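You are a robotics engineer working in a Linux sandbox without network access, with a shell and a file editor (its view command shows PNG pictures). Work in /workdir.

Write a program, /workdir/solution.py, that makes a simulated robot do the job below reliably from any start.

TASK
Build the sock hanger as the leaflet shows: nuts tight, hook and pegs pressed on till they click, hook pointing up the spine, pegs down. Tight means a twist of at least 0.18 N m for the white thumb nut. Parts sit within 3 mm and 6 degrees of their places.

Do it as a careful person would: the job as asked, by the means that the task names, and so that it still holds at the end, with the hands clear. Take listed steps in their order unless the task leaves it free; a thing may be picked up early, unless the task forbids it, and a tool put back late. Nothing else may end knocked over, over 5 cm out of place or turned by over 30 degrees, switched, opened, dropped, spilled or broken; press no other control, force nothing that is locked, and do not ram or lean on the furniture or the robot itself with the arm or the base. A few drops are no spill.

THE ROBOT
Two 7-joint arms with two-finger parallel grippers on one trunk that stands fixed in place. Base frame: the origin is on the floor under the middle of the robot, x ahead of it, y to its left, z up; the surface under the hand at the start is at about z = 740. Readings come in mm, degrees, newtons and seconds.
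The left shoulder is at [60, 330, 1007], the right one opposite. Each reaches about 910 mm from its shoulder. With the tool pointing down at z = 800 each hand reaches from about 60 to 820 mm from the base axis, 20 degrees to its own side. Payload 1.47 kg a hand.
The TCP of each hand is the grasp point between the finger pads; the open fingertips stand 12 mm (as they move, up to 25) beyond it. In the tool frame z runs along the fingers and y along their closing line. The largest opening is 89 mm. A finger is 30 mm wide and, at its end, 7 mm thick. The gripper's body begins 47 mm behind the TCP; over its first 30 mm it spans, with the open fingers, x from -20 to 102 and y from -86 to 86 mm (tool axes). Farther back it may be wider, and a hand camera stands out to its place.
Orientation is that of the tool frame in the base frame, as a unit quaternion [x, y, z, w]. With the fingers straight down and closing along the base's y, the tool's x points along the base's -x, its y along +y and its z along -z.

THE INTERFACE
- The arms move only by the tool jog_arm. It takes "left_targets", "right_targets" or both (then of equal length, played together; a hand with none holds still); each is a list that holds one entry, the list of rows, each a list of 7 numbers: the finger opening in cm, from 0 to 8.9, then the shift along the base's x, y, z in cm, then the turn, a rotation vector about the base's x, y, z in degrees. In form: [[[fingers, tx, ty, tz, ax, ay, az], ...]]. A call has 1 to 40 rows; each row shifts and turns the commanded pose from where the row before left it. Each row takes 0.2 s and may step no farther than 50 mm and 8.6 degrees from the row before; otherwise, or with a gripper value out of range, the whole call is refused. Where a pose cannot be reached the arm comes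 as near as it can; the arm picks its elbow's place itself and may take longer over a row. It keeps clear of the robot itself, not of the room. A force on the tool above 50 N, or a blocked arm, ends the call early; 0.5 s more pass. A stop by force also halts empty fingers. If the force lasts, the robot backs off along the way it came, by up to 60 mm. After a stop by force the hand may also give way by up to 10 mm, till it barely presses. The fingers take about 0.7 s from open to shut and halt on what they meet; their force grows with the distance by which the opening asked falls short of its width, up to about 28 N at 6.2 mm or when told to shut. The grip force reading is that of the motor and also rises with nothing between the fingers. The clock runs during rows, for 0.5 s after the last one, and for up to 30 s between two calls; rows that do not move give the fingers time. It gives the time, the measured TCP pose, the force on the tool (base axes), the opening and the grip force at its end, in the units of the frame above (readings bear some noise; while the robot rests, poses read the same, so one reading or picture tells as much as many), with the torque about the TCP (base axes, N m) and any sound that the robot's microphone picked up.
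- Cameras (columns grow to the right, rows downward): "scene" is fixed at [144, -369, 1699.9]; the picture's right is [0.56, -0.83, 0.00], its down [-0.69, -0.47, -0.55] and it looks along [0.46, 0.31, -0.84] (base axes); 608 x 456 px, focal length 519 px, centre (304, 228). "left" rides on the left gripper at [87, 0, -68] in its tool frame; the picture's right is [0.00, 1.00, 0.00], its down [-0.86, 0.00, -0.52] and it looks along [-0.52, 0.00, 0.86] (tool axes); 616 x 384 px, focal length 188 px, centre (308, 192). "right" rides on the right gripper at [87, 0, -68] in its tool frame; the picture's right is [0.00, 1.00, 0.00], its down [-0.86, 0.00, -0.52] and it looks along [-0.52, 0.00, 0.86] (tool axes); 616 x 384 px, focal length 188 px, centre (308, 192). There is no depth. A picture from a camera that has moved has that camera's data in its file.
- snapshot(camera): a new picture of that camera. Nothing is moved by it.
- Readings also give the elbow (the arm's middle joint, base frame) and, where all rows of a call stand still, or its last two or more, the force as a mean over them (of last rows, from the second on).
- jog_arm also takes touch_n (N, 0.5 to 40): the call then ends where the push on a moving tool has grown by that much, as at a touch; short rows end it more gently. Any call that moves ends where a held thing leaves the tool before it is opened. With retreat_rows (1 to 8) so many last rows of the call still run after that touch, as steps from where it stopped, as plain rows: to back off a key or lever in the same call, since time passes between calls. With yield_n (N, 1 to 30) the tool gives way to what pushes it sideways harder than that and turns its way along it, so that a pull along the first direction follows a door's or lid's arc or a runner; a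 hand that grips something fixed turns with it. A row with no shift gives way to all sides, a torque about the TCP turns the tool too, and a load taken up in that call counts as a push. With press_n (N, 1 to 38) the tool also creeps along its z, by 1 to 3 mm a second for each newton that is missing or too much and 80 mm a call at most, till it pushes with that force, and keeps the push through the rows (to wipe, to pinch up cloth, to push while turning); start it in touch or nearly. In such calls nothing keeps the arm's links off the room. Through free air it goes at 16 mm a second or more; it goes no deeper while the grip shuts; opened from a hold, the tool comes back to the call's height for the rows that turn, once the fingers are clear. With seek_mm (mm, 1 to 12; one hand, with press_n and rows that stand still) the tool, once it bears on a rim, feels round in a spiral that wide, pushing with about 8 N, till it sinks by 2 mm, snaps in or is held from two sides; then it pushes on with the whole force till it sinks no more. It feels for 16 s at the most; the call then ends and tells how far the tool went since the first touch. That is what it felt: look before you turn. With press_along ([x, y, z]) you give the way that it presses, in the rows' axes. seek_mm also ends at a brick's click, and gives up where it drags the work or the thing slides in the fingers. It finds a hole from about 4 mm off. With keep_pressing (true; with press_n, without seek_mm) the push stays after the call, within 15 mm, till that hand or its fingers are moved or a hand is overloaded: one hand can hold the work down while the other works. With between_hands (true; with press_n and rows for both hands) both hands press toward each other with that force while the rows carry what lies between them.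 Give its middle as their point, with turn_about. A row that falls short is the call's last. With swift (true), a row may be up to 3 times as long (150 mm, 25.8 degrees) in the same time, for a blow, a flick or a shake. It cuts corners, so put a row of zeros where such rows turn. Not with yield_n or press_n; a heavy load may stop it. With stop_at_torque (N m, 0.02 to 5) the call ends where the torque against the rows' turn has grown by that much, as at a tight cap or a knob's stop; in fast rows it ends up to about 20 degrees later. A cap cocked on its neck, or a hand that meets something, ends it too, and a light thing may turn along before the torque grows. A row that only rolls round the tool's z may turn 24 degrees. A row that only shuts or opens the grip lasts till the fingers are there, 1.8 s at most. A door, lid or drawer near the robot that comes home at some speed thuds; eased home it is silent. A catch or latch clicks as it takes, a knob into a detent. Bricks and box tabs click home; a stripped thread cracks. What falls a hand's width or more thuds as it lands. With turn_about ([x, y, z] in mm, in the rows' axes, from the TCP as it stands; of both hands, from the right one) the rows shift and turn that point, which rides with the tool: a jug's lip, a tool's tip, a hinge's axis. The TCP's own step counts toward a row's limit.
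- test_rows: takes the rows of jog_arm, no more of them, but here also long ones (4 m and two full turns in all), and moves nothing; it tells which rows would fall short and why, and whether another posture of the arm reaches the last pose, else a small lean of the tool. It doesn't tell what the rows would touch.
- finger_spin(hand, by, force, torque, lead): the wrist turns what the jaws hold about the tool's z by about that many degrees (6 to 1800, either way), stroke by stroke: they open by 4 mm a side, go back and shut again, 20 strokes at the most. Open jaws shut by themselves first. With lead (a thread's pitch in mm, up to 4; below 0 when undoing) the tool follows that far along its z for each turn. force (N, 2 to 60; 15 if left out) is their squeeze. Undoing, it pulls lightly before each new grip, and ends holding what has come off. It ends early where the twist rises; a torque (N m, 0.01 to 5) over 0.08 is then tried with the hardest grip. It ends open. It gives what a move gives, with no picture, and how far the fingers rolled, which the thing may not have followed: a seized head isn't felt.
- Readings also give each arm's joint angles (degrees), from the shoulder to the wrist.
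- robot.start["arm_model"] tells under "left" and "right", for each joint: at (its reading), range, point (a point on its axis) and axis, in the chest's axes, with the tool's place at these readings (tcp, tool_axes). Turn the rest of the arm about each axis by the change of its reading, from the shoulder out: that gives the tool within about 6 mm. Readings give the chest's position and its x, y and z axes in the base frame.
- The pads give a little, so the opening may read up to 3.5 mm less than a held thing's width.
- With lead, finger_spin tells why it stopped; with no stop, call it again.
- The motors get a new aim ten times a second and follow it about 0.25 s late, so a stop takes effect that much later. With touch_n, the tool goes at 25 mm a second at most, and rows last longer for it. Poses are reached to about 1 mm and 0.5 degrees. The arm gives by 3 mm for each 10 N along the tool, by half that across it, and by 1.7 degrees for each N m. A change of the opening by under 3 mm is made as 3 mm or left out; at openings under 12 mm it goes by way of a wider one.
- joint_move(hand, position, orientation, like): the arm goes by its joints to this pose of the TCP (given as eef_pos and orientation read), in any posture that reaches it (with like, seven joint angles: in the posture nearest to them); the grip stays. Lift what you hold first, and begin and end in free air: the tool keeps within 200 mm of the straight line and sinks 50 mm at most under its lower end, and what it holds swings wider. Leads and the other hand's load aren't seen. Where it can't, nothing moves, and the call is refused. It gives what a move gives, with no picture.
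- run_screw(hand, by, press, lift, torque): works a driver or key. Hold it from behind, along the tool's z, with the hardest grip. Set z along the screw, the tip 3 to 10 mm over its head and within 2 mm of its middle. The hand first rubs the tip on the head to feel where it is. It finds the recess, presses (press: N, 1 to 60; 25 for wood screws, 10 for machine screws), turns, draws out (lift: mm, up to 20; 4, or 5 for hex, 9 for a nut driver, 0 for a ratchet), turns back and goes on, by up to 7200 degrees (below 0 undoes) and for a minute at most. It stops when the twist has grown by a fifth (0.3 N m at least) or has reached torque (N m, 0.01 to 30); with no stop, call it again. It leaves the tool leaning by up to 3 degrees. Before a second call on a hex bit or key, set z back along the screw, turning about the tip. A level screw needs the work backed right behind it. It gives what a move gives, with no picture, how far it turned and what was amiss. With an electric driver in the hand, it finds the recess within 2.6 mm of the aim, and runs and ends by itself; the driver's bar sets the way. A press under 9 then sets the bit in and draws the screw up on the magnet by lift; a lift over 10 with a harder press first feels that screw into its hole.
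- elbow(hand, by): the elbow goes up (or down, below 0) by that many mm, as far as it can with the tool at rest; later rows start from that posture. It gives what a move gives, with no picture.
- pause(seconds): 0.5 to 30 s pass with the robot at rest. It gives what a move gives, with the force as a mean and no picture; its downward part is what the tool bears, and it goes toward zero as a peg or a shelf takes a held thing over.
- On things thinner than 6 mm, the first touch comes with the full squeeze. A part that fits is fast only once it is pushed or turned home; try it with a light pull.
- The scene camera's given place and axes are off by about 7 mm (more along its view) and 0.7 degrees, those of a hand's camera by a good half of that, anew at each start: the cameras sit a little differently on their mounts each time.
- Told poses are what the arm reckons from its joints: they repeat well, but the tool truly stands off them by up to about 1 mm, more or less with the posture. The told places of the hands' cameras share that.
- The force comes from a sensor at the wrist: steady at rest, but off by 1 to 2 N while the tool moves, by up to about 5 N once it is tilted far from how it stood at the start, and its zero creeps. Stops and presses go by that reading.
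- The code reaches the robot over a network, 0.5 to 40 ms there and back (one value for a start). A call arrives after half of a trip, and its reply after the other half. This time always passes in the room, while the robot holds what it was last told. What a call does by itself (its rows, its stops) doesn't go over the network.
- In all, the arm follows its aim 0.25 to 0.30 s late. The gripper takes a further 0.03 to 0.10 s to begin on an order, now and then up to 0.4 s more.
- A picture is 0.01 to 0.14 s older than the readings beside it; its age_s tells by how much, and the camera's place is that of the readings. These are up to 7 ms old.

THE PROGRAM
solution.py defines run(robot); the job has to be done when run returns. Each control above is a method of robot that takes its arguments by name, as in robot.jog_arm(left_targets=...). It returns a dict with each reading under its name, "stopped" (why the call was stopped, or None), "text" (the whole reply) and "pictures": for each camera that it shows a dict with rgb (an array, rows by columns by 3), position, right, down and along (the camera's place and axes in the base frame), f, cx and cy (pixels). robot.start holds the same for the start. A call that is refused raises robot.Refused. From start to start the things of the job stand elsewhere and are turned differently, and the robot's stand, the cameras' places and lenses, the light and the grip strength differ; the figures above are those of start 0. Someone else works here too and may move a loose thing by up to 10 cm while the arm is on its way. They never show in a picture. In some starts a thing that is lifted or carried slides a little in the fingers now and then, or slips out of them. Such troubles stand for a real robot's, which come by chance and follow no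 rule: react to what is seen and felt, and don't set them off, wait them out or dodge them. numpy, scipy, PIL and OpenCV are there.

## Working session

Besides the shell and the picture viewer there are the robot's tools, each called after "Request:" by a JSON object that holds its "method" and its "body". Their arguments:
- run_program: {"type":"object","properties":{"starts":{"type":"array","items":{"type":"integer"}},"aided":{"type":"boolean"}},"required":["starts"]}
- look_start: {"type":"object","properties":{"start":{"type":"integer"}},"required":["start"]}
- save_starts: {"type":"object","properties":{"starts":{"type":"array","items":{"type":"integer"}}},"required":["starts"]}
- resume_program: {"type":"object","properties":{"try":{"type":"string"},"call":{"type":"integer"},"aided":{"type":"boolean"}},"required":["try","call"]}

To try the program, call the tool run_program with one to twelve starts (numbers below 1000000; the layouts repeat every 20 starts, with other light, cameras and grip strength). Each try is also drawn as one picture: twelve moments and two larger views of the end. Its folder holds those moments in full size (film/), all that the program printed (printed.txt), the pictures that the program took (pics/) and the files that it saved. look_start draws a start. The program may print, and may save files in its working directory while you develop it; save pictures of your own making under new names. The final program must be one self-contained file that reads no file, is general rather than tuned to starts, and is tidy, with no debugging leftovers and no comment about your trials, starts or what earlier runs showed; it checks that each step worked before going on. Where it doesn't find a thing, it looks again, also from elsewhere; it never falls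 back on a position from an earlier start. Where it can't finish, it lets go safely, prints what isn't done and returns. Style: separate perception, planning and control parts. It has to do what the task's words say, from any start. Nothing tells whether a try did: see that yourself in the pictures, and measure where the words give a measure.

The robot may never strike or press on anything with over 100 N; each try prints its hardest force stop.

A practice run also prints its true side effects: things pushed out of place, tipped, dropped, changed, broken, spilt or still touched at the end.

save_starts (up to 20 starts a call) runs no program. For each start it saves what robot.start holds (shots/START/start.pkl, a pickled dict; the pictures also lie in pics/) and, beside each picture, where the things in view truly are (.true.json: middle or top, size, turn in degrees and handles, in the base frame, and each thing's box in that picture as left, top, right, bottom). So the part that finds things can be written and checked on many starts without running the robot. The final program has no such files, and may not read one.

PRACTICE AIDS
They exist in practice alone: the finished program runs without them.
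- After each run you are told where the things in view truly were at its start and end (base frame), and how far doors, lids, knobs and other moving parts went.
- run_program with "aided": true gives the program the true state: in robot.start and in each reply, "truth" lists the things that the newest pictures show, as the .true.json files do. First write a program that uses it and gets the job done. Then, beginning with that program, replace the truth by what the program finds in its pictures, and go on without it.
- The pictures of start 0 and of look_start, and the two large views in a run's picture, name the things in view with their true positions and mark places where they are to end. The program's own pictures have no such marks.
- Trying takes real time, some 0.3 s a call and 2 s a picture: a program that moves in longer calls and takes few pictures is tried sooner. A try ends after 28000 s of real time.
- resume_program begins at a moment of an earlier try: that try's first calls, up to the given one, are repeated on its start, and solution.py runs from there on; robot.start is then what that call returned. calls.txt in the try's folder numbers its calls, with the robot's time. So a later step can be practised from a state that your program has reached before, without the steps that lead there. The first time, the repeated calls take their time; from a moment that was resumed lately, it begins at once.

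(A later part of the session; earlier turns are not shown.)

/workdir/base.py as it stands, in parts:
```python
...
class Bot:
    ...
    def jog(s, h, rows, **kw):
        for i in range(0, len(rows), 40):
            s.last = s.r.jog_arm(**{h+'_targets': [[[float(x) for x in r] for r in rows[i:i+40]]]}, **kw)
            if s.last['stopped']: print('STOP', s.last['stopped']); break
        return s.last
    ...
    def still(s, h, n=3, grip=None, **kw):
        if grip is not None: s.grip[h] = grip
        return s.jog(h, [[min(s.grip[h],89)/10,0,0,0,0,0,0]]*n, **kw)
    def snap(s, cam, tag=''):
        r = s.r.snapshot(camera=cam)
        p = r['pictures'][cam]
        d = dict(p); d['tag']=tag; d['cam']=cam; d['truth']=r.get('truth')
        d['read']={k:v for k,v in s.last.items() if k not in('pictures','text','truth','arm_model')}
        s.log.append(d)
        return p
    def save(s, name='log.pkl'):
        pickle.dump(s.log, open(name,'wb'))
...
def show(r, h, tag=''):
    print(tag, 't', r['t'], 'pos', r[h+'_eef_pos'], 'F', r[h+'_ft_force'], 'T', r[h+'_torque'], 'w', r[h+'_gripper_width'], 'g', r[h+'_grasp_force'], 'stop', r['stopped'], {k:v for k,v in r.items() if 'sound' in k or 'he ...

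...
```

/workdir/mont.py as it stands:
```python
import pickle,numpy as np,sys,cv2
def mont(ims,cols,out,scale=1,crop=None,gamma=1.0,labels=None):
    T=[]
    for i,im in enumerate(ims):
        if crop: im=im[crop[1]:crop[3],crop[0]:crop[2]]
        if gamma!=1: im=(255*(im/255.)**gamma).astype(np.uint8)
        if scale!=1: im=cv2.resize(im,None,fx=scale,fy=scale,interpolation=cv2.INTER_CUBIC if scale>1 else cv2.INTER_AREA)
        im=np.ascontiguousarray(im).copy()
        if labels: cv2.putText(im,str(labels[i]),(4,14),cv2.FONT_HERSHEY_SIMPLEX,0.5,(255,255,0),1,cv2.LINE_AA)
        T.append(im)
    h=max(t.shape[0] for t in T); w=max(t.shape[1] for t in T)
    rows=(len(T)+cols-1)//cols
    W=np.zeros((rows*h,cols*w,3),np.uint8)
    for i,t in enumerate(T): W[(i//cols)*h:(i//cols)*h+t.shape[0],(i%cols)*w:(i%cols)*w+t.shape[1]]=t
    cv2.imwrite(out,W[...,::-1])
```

View /workdir/v/o_peg.png

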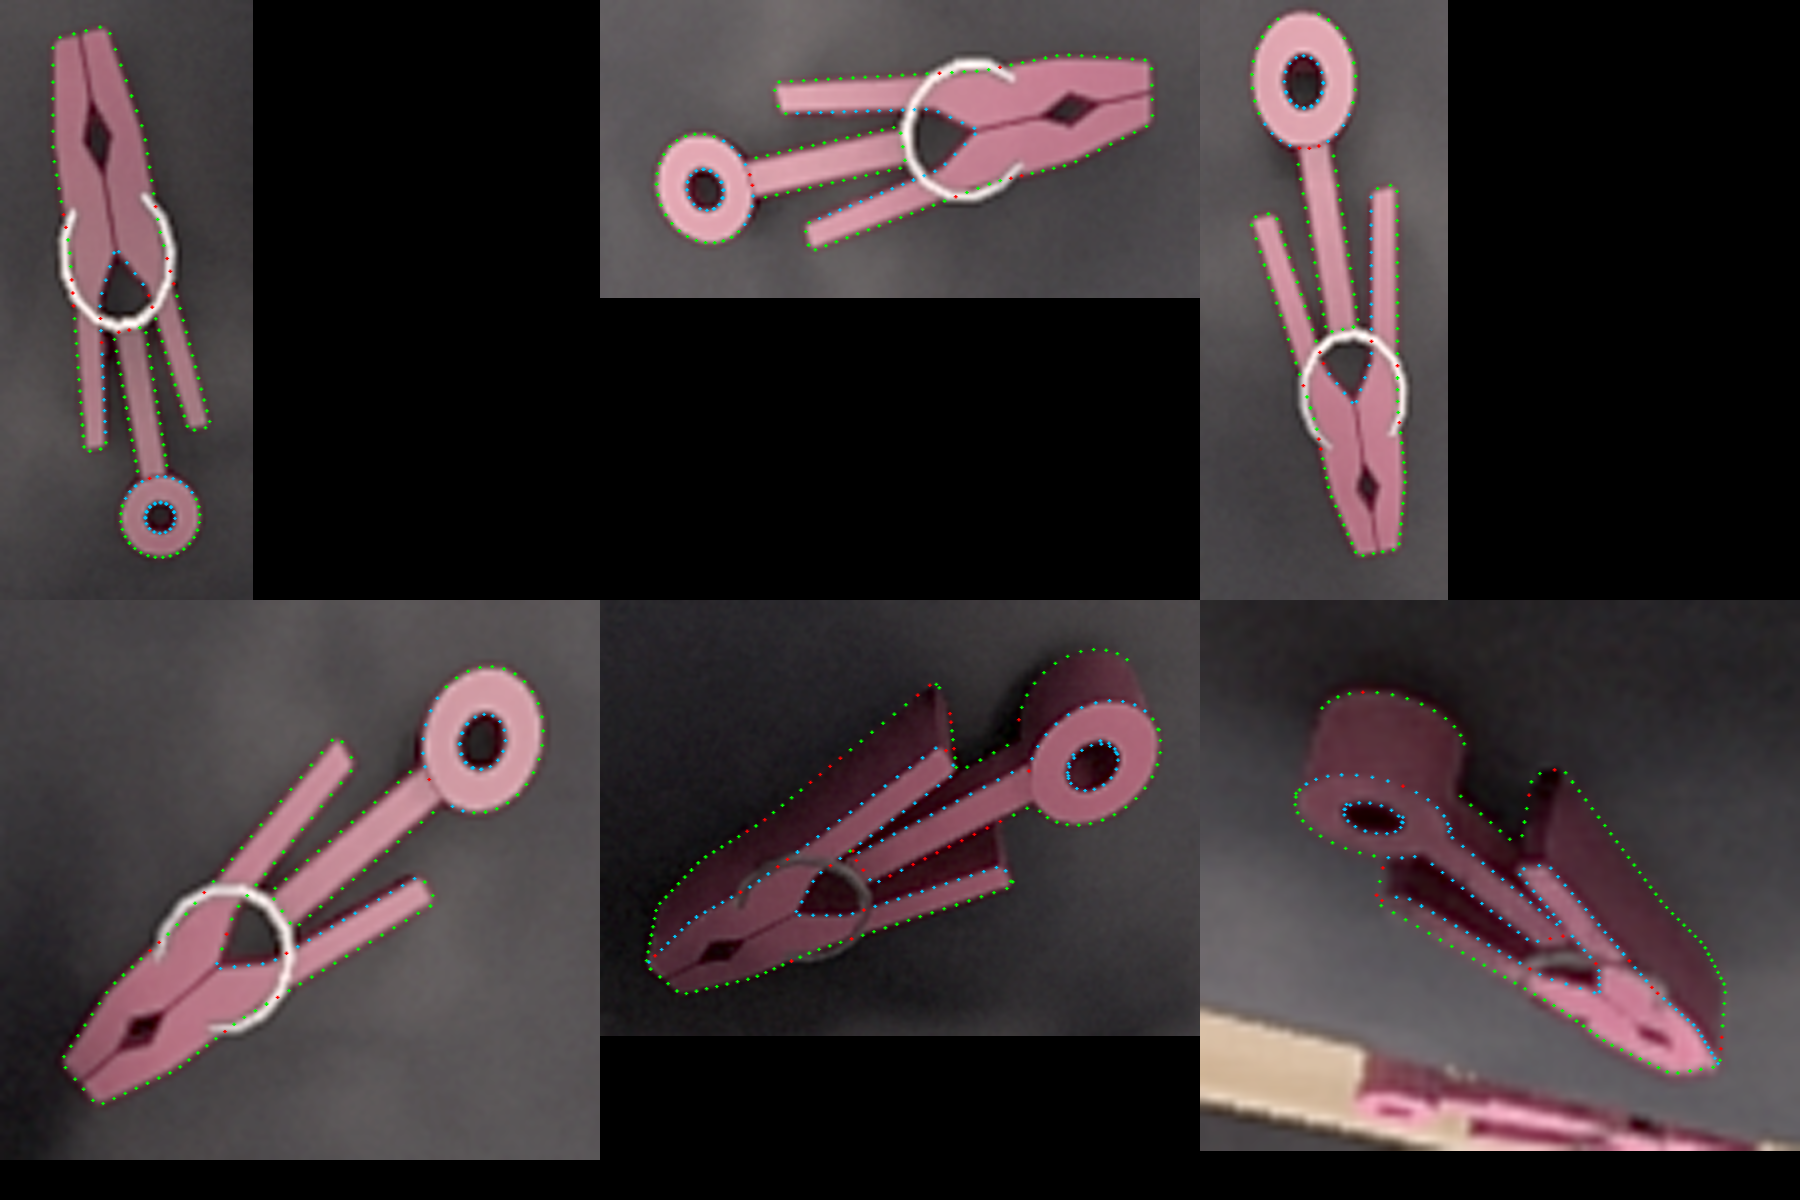

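View /workdir/v/o_bar.png

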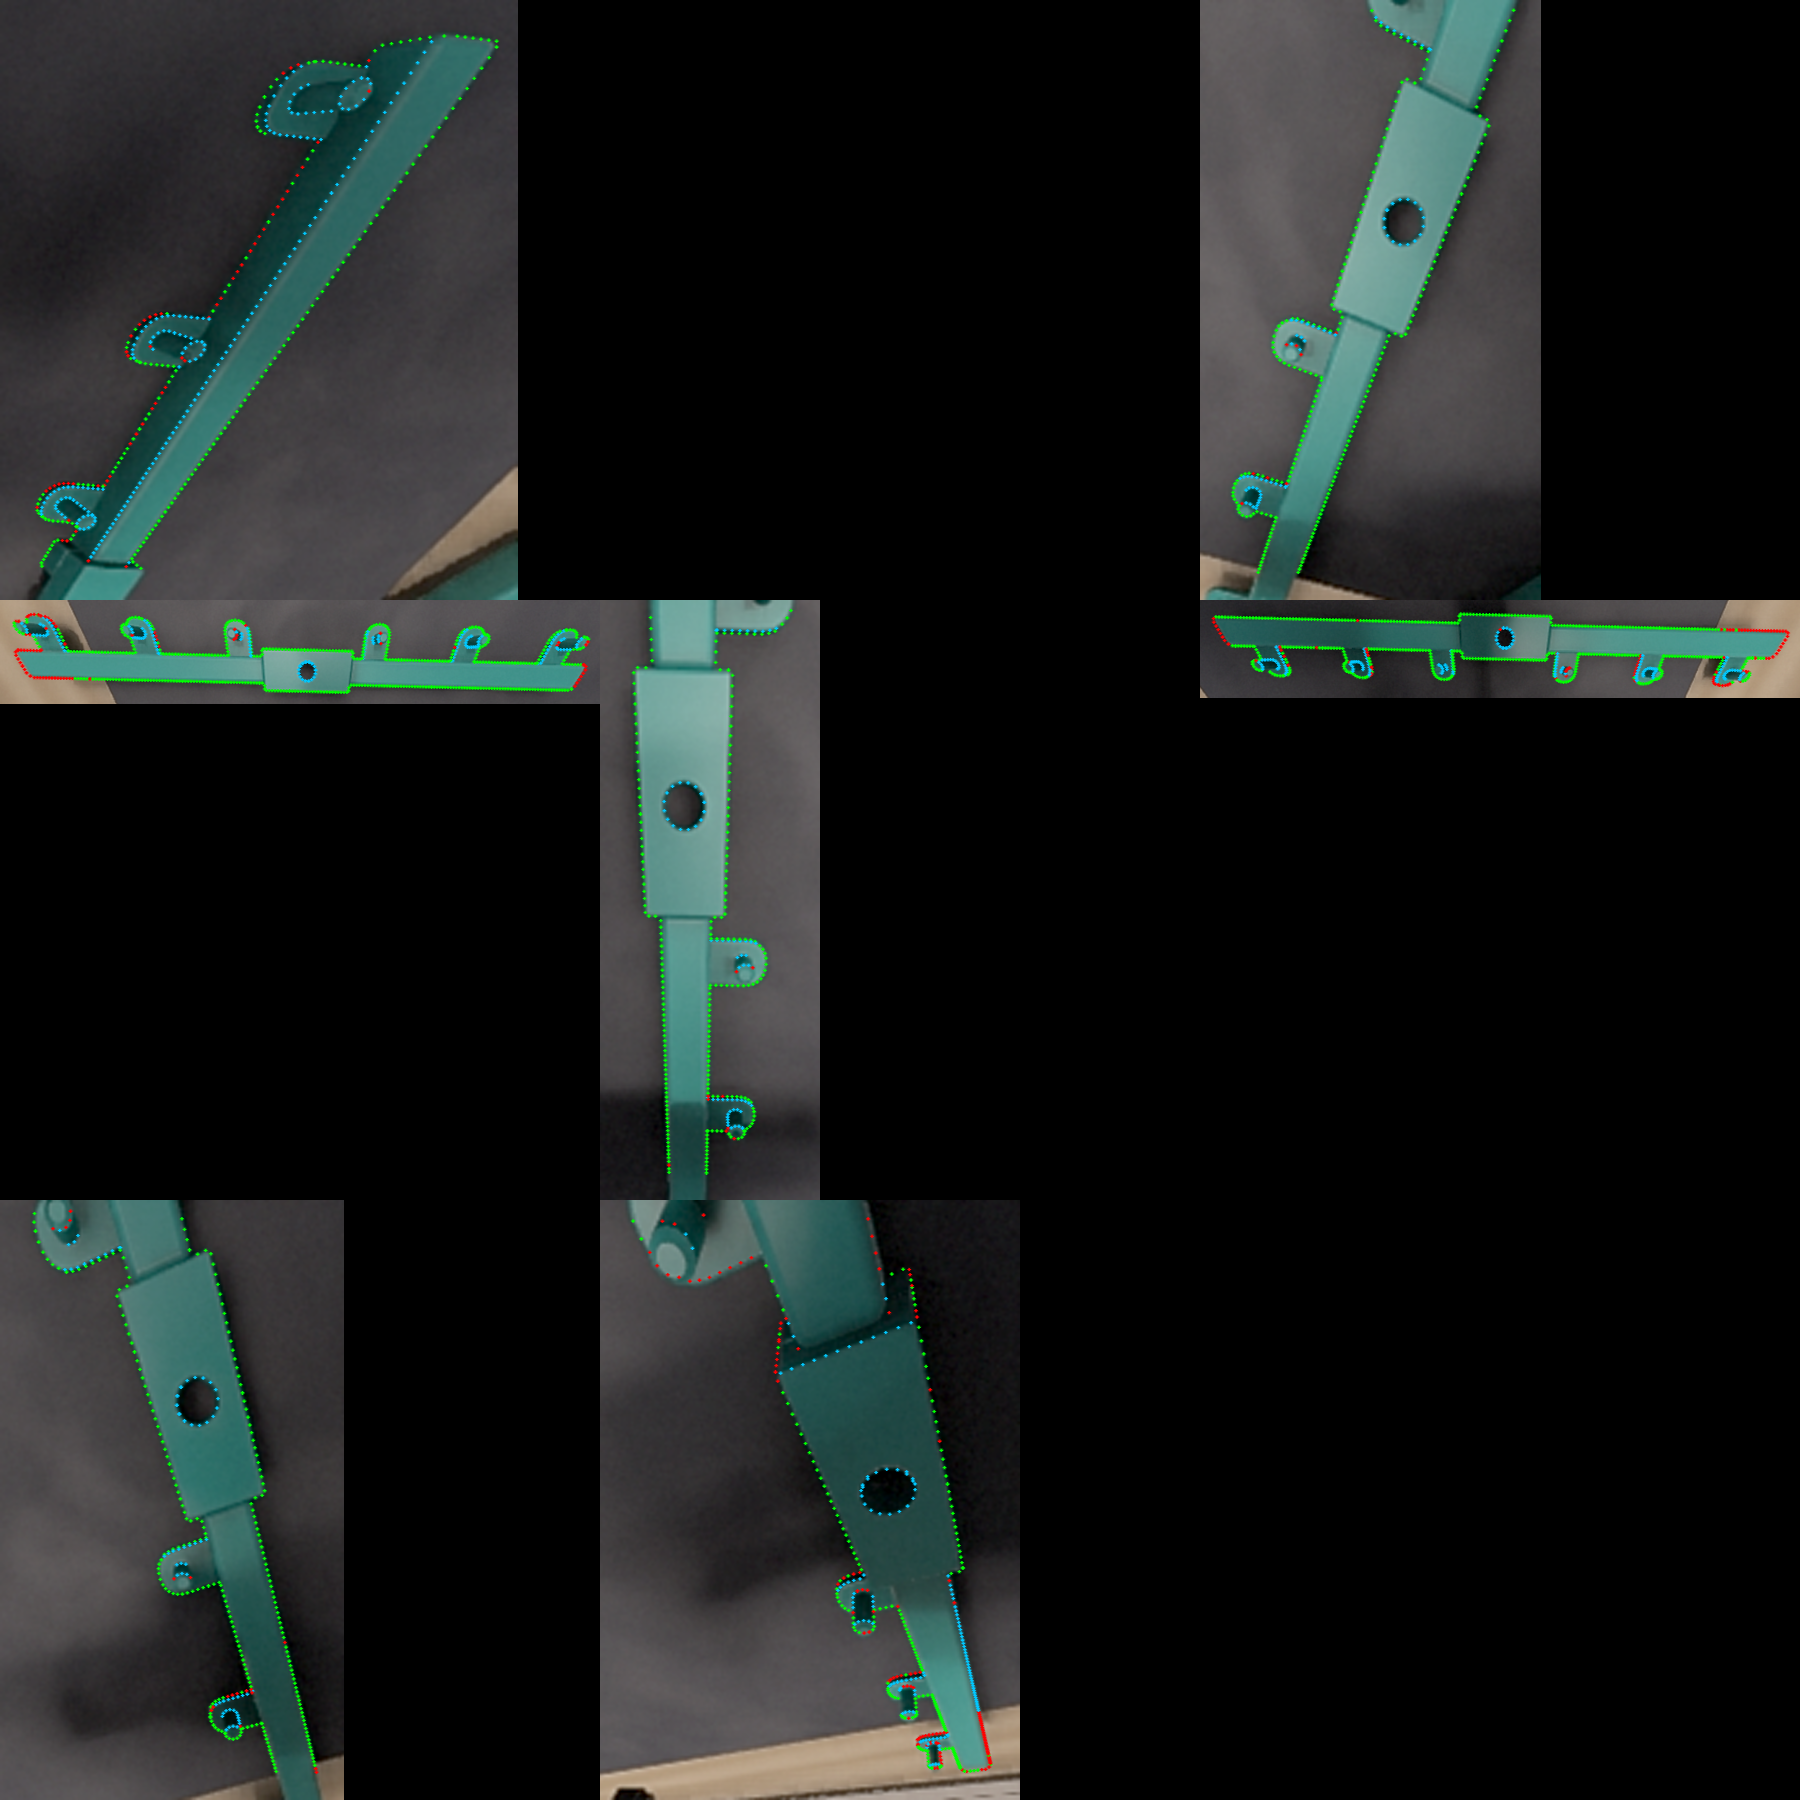

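```bash
cd /workdir; cat base.py > solution.py; cat >> solution.py <<'EOF'

def run(robot):
    b = Bot(robot)
    b.goy('right', [350,-450,1050], 0)
    h='left'
    b.goy(h,[580,30,850],150)
    for g in (89,70,50,35,25,18,12,0):
        b.goy(h,[580,30,783],150,grip=g)
        b.still(h,3)
        r=b.jog(h,[[g/10,0,0,-0.1,0,0,0]]*30,touch_n=3)
        show(r,h,f'g={g}')
        r=robot.pause(seconds=0.5); b.last=r
        show(r,h,'   rest')
        b.goy(h,[580,30,790],150)
    print(r['text'])
    b.goy(h,[580,30,900],150)
    b.goy(h,[560,530,900],90)
    b.goy(h,[520,570,850],90)
    for g in (0,12,18,28,45,65,89):
        b.still(h,1,grip=g); show(b.last,h,'open')
        b.still(h,3,grip=g)
        b.snap(h,f'fing{g}')
    b.goy(h,[500,330,950],90)
    print(robot.test_rows(left_targets=[[[8,30,0,-17,0,0,0]]])['text'])
    print(robot.test_rows(left_targets=[[[8,0,0,0,0,0,-120]]]))
    r=robot.elbow(hand='right',by=100); print(r['text'])
    b.save()
EOF
```

```text
(no output)
```

Request:
{"method": "run_program", "body": {"starts": [0]}}

```text
start 0: the program ran to its end; ended at 84 s after 70 calls; force stops 0; side effects: none; picture: runs/004_start0/film.png
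truly, at the start (base frame, mm): white hanger spine middle [680.0, 2.0, 763.0], turned -13.0 degrees; short teal bar middle [693.0, 455.0, 756.0], turned 148.0 degrees; long teal bar middle [653.0, 326.0, 757.0], turned -2.0 degrees; white thumb nut middle [679.0, 144.0, 759.0], turned 124.0 degrees; pink hanger peg middle [767.0, -69.0, 756.0], turned 58.0 degrees; pink hanger peg middle [627.0, -310.0, 756.0], turned 63.0 degrees; pink hanger peg middle [623.0, -400.0, 746.0], turned 80.0 degrees; pink hanger peg middle [734.0, -345.0, 746.0], turned 106.0 degrees; white thumb nut middle [537.0, 191.0, 759.0], turned -104.0 degrees; pink hanger peg middle [639.0, -121.0, 756.0], turned 84.0 degrees; pink hanger peg middle [743.0, -279.0, 756.0], turned -84.0 degrees; pink hanger peg middle [450.0, -156.0, 746.0], turned 8.0 degrees; pink hanger peg middle [545.0, -303.0, 756.0], turned -30.0 degrees; pink hanger peg middle [524.0, -125.0, 756.0], turned -34.0 degrees; pink hanger peg middle [523.0, -218.0, 756.0], turned -54.0 degrees; white hanger hook middle [490.0, 125.0, 758.0], turned -79.0 degrees
truly, at the end (base frame, mm): white hanger spine middle [680.0, 2.0, 763.0], turned -13.0 degrees; short teal bar middle [693.0, 455.0, 756.0], turned 148.0 degrees; long teal bar middle [653.0, 326.0, 757.0], turned -2.0 degrees; white thumb nut middle [679.0, 144.0, 759.0], turned 124.0 degrees; pink hanger peg middle [767.0, -69.0, 756.0], turned 58.0 degrees; pink hanger peg middle [627.0, -310.0, 756.0], turned 63.0 degrees; pink hanger peg middle [623.0, -400.0, 746.0], turned 80.0 degrees; pink hanger peg middle [734.0, -345.0, 746.0], turned 106.0 degrees; white thumb nut middle [537.0, 191.0, 759.0], turned -104.0 degrees; pink hanger peg middle [639.0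, -121.0, 756.0], turned 84.0 degrees; pink hanger peg middle [743.0, -279.0, 756.0], turned -84.0 degrees; pink hanger peg middle [450.0, -156.0, 746.0], turned 8.0 degrees; pink hanger peg middle [545.0, -303.0, 756.0], turned -30.0 degrees; pink hanger peg middle [524.0, -125.0, 756.0], turned -34.0 degrees; pink hanger peg middle [523.0, -218.0, 756.0], turned -54.0 degrees; white hanger hook middle [490.0, 125.0, 758.0], turned -79.0 degrees
_mean force: [-0.21, 0.15, -0.1]
left_torque: [-0.01, -0.03, -0.01]
left_gripper_width: 0.0
left_grasp_force: 23.1
left_joint angles: [38.0, 39.1, -9.6, 95.2, 8.5, 46.4, -5.3]
left_elbow: [243.0, 199.0, 1202.0]
right_eef_pos: [350.2, -449.4, 1050.2]
right_orientation: [0.001, 1.0, 0.0, 0.0]
right_ft_force: [-0.1, 0.2, -0.1]
right_mean force: [-0.06, 0.09, -0.08]
right_torque: [-0.02, -0.02, 0.01]
right_gripper_width: 88.7
right_grasp_force: 0.0
right_joint angles: [57.7, -63.0, -46.1, 128.8, -40.9, 101.3, -157.3]
right_elbow: [-39.0, -557.1, 1172.1]
chest position: [-0.2, 0.1, 1006.9]
chest axes: [[1.0, 0.0, 0.0], [0.0, 1.0, 0.0], [0.0, 0.0, 1.0]]
open t 67.5 pos [519.6, 570.3, 850.0] F [-0.4, 0.4, -0.1] T [-0.06, -0.07, -0.01] w 0.0 g 22.8 stop None {}
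open t 69.6 pos [519.8, 569.9, 850.1] F [-0.5, 0.3, 0.0] T [-0.04, -0.07, -0.01] w 12.1 g 0.0 stop None {}
open t 71.6 pos [519.8, 569.9, 850.2] F [-0.5, 0.3, -0.1] T [-0.03, -0.07, -0.01] w 18.0 g 0.1 stop None {}
open t 73.7 pos [519.8, 569.9, 850.2] F [-0.5, 0.3, -0.1] T [-0.04, -0.08, -0.01] w 27.9 g 0.1 stop None {}
open t 75.7 pos [519.8, 569.9, 850.2] F [-0.4, 0.3, -0.1] T [-0.04, -0.06, -0.01] w 45.0 g 0.0 stop None {}
open t 77.8 pos [519.8, 569.9, 850.2] F [-0.4, 0.2, 0.0] T [-0.03, -0.06, 0.0] w 64.8 g 0.0 stop None {}
open t 79.8 pos [519.8, 569.9, 850.2] F [-0.4, 0.2, 0.0] T [-0.03, -0.06, 0.0] w 88.7 g 0.1 stop None {}
left hand would fall short: row 1 (row 1: the arm is stretched; short by 18.0 mm and 0.0 degrees; no clear posture reaches the last pose from here; it does with the tool turned by [0.0, -15.0, 0.0] degrees about the base axes)
{'stopped': None, 'text': 'every row is in reach', 'every row is in reach': '', 'pictures': {}}
t: 83.8
left_eef_pos: [499.8, 330.1, 949.9]
left_orientation: [0.708, -0.706, 0.002, 0.001]
left_ft_force: [0.0, 0.2, -0.3]
left_torque: [-0.03, 0.0, -0.01]
left_gripper_width: 88.7
left_grasp_force: 0.0
left_joint angles: [10.9, -4.7, -10.7, 125.0, -0.8, 59.5, -89.3]
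left_elbow: [88.8, 334.1, 1303.0]
right_eef_pos: [350.3, -449.3, 1050.3]
right_orientation: [0.001, 1.0, 0.0, 0.0]
right_ft_force: [-0.1, 0.1, -0.1]
right_torque: [-0.01, -0.02, 0.0]
right_gripper_width: 88.7
right_grasp_force: 0.0
right_joint angles: [33.5, -45.5, -38.4, 131.2, -26.3, 87.6, -174.2]
right_elbow: [-72.0, -457.1, 1242.1]
right hand out of reach, approached as far as the arm can: row 1
chest position: [-0.2, 0.2, 1006.9]
chest axes: [[1.0, 0.0, 0.0], [0.0, 1.0, 0.0], [0.0, 0.0, 1.0]]
```

```bash
cd /workdir; d=$(ls -d runs/* | tail -1); cat $d/printed.txt; python3 -c "
from mont import *
L=pickle.load(open('$d/log.pkl','rb'))
mont([l['rgb'] for l in L],2,'v/a.png',gamma=0.5,scale=2,crop=(88,190,528,384))
"
```

```text
STOP stopped in row 22 (left hand): the force on the tool changed by as much as was asked; the commanded pose now lies on the row's line, as far along as the tool got
g=89 t 13.7 pos [579.5, 29.2, 762.7] F [0.1, 0.1, -0.1] T [-0.02, 0.02, 0.0] w 88.7 g 0.0 stop stopped in row 22 (left hand): the force on the tool changed by as much as was asked; the commanded pose now lies on the row's line, as far along as the tool got {}
   rest t 14.7 pos [579.5, 29.2, 762.8] F [0.2, 0.4, -0.2] T [-0.04, 0.03, -0.01] w 88.7 g 0.0 stop None {}
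STOP stopped in row 17 (left hand): the force on the tool changed by as much as was asked; the commanded pose now lies on the row's line, as far along as the tool got
g=70 t 21.7 pos [580.3, 29.5, 769.0] F [-0.1, 0.0, 0.6] T [0.02, 0.03, 0.02] w 70.1 g 0.3 stop stopped in row 17 (left hand): the force on the tool changed by as much as was asked; the commanded pose now lies on the row's line, as far along as the tool got {}
   rest t 22.7 pos [580.5, 29.5, 769.0] F [0.1, 0.1, 0.3] T [-0.01, 0.02, 0.01] w 70.1 g 0.0 stop None {}
STOP stopped in row 12 (left hand): the force on the tool changed by as much as was asked; the commanded pose now lies on the row's line, as far along as the tool got
g=50 t 28.8 pos [580.8, 29.7, 773.2] F [-0.2, 0.4, 0.0] T [-0.07, -0.04, 0.0] w 49.9 g 0.1 stop stopped in row 12 (left hand): the force on the tool changed by as much as was asked; the commanded pose now lies on the row's line, as far along as the tool got {}
   rest t 29.8 pos [580.8, 29.7, 773.2] F [-0.3, 0.2, -0.1] T [-0.05, -0.04, -0.01] w 49.9 g 0.0 stop None {}
STOP stopped in row 11 (left hand): the force on the tool changed by as much as was asked; the commanded pose now lies on the row's line, as far along as the tool got
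g=35 t 35.1 pos [581.0, 29.9, 774.9] F [-0.5, 0.2, 0.2] T [0.0, -0.04, 0.01] w 34.7 g 0.0 stop stopped in row 11 (left hand): the force on the tool changed by as much as was asked; the commanded pose now lies on the row's line, as far along as the tool got {}
   rest t 36.1 pos [581.2, 29.8, 774.9] F [-0.3, 0.2, 0.0] T [-0.02, -0.03, 0.0] w 34.7 g 0.1 stop None {}
STOP stopped in row 12 (left hand): the force on the tool changed by as much as was asked; the commanded pose now lies on the row's line, as far along as the tool got
g=25 t 41.5 pos [581.2, 29.8, 775.6] F [-0.4, 0.4, 0.4] T [-0.05, -0.05, 0.0] w 24.8 g 0.0 stop stopped in row 12 (left hand): the force on the tool changed by as much as was asked; the commanded pose now lies on the row's line, as far along as the tool got {}
   rest t 42.5 pos [581.2, 29.8, 775.6] F [-0.4, 0.2, 0.2] T [-0.03, -0.05, -0.01] w 24.8 g 0.0 stop None {}
STOP stopped in row 11 (left hand): the force on the tool changed by as much as was asked; the commanded pose now lies on the row's line, as far along as the tool got
g=18 t 47.7 pos [580.1, 29.9, 775.5] F [-0.5, 0.3, 0.2] T [-0.02, -0.05, 0.01] w 18.0 g 0.0 stop stopped in row 11 (left hand): the force on the tool changed by as much as was asked; the commanded pose now lies on the row's line, as far along as the tool got {}
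   rest t 48.7 pos [580.2, 29.9, 775.5] F [-0.3, 0.3, -0.1] T [-0.03, -0.03, 0.01] w 18.0 g 0.0 stop None {}
STOP stopped in row 10 (left hand): the force on the tool changed by as much as was asked; the commanded pose now lies on the row's line, as far along as the tool got
g=12 t 53.7 pos [580.3, 29.8, 775.6] F [0.0, -0.1, 0.2] T [0.02, -0.02, 0.0] w 12.1 g 0.1 stop stopped in row 10 (left hand): the force on the tool changed by as much as was asked; the commanded pose now lies on the row's line, as far along as the tool got {}
   rest t 54.7 pos [580.2, 29.9, 775.6] F [-0.1, 0.0, 0.0] T [0.01, -0.02, 0.0] w 12.1 g 0.1 stop None {}
STOP stopped in row 12 (left hand): the force on the tool changed by as much as was asked; the commanded pose now lies on the row's line, as far along as the tool got
g=0 t 60.2 pos [579.9, 29.9, 774.4] F [-0.2, 0.2, 0.1] T [-0.02, -0.03, 0.0] w 0.0 g 22.5 stop stopped in row 12 (left hand): the force on the tool changed by as much as was asked; the commanded pose now lies on the row's line, as far along as the tool got {}
   rest t 61.2 pos [579.9, 29.9, 774.5] F [-0.2, 0.1, -0.3] T [-0.01, -0.03, -0.01] w 0.0 g 23.1 stop None {}
t: 61.2
left_eef_pos: [579.9, 29.9, 774.5]
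left_orientation: [0.966, -0.259, 0.001, 0.001]
left_ft_force: [-0.2, 0.1, -0.3]
left_mean force: [-0.21, 0.15, -0.1]
left_torque: [-0.01, -0.03, -0.01]
left_gripper_width: 0.0
left_grasp_force: 23.1
left_joint angles: [38.0, 39.1, -9.6, 95.2, 8.5, 46.4, -5.3]
left_elbow: [243.0, 199.0, 1202.0]
right_eef_pos: [350.2, -449.4, 1050.2]
right_orientation: [0.001, 1.0, 0.0, 0.0]
right_ft_force: [-0.1, 0.2, -0.1]
right_mean force: [-0.06, 0.09, -0.08]
right_torque: [-0.02, -0.02, 0.01]
right_gripper_width: 88.7
right_grasp_force: 0.0
right_joint angles: [57.7, -63.0, -46.1, 128.8, -40.9, 101.3, -157.3]
right_elbow: [-39.0, -557.1, 1172.1]
chest position: [-0.2, 0.1, 1006.9]
chest axes: [[1.0, 0.0, 0.0], [0.0, 1.0, 0.0], [0.0, 0.0, 1.0]]
open t 67.5 pos [519.6, 570.3, 850.0] F [-0.4, 0.4, -0.1] T [-0.06, -0.07, -0.01] w 0.0 g 22.8 stop None {}
open t 69.6 pos [519.8, 569.9, 850.1] F [-0.5, 0.3, 0.0] T [-0.04, -0.07, -0.01] w 12.1 g 0.0 stop None {}
open t 71.6 pos [519.8, 569.9, 850.2] F [-0.5, 0.3, -0.1] T [-0.03, -0.07, -0.01] w 18.0 g 0.1 stop None {}
open t 73.7 pos [519.8, 569.9, 850.2] F [-0.5, 0.3, -0.1] T [-0.04, -0.08, -0.01] w 27.9 g 0.1 stop None {}
open t 75.7 pos [519.8, 569.9, 850.2] F [-0.4, 0.3, -0.1] T [-0.04, -0.06, -0.01] w 45.0 g 0.0 stop None {}
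open t 77.8 pos [519.8, 569.9, 850.2] F [-0.4, 0.2, 0.0] T [-0.03, -0.06, 0.0] w 64.8 g 0.0 stop None {}
open t 79.8 pos [519.8, 569.9, 850.2] F [-0.4, 0.2, 0.0] T [-0.03, -0.06, 0.0] w 88.7 g 0.1 stop None {}
left hand would fall short: row 1 (row 1: the arm is stretched; short by 18.0 mm and 0.0 degrees; no clear posture reaches the last pose from here; it does with the tool turned by [0.0, -15.0, 0.0] degrees about the base axes)
{'stopped': None, 'text': 'every row is in reach', 'every row is in reach': '', 'pictures': {}}
t: 83.8
left_eef_pos: [499.8, 330.1, 949.9]
left_orientation: [0.708, -0.706, 0.002, 0.001]
left_ft_force: [0.0, 0.2, -0.3]
left_torque: [-0.03, 0.0, -0.01]
left_gripper_width: 88.7
left_grasp_force: 0.0
left_joint angles: [10.9, -4.7, -10.7, 125.0, -0.8, 59.5, -89.3]
left_elbow: [88.8, 334.1, 1303.0]
right_eef_pos: [350.3, -449.3, 1050.3]
right_orientation: [0.001, 1.0, 0.0, 0.0]
right_ft_force: [-0.1, 0.1, -0.1]
right_torque: [-0.01, -0.02, 0.0]
right_gripper_width: 88.7
right_grasp_force: 0.0
right_joint angles: [33.5, -45.5, -38.4, 131.2, -26.3, 87.6, -174.2]
right_elbow: [-72.0, -457.1, 1242.1]
right hand out of reach, approached as far as the arm can: row 1
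chest position: [-0.2, 0.2, 1006.9]
chest axes: [[1.0, 0.0, 0.0], [0.0, 1.0, 0.0], [0.0, 0.0, 1.0]]
```

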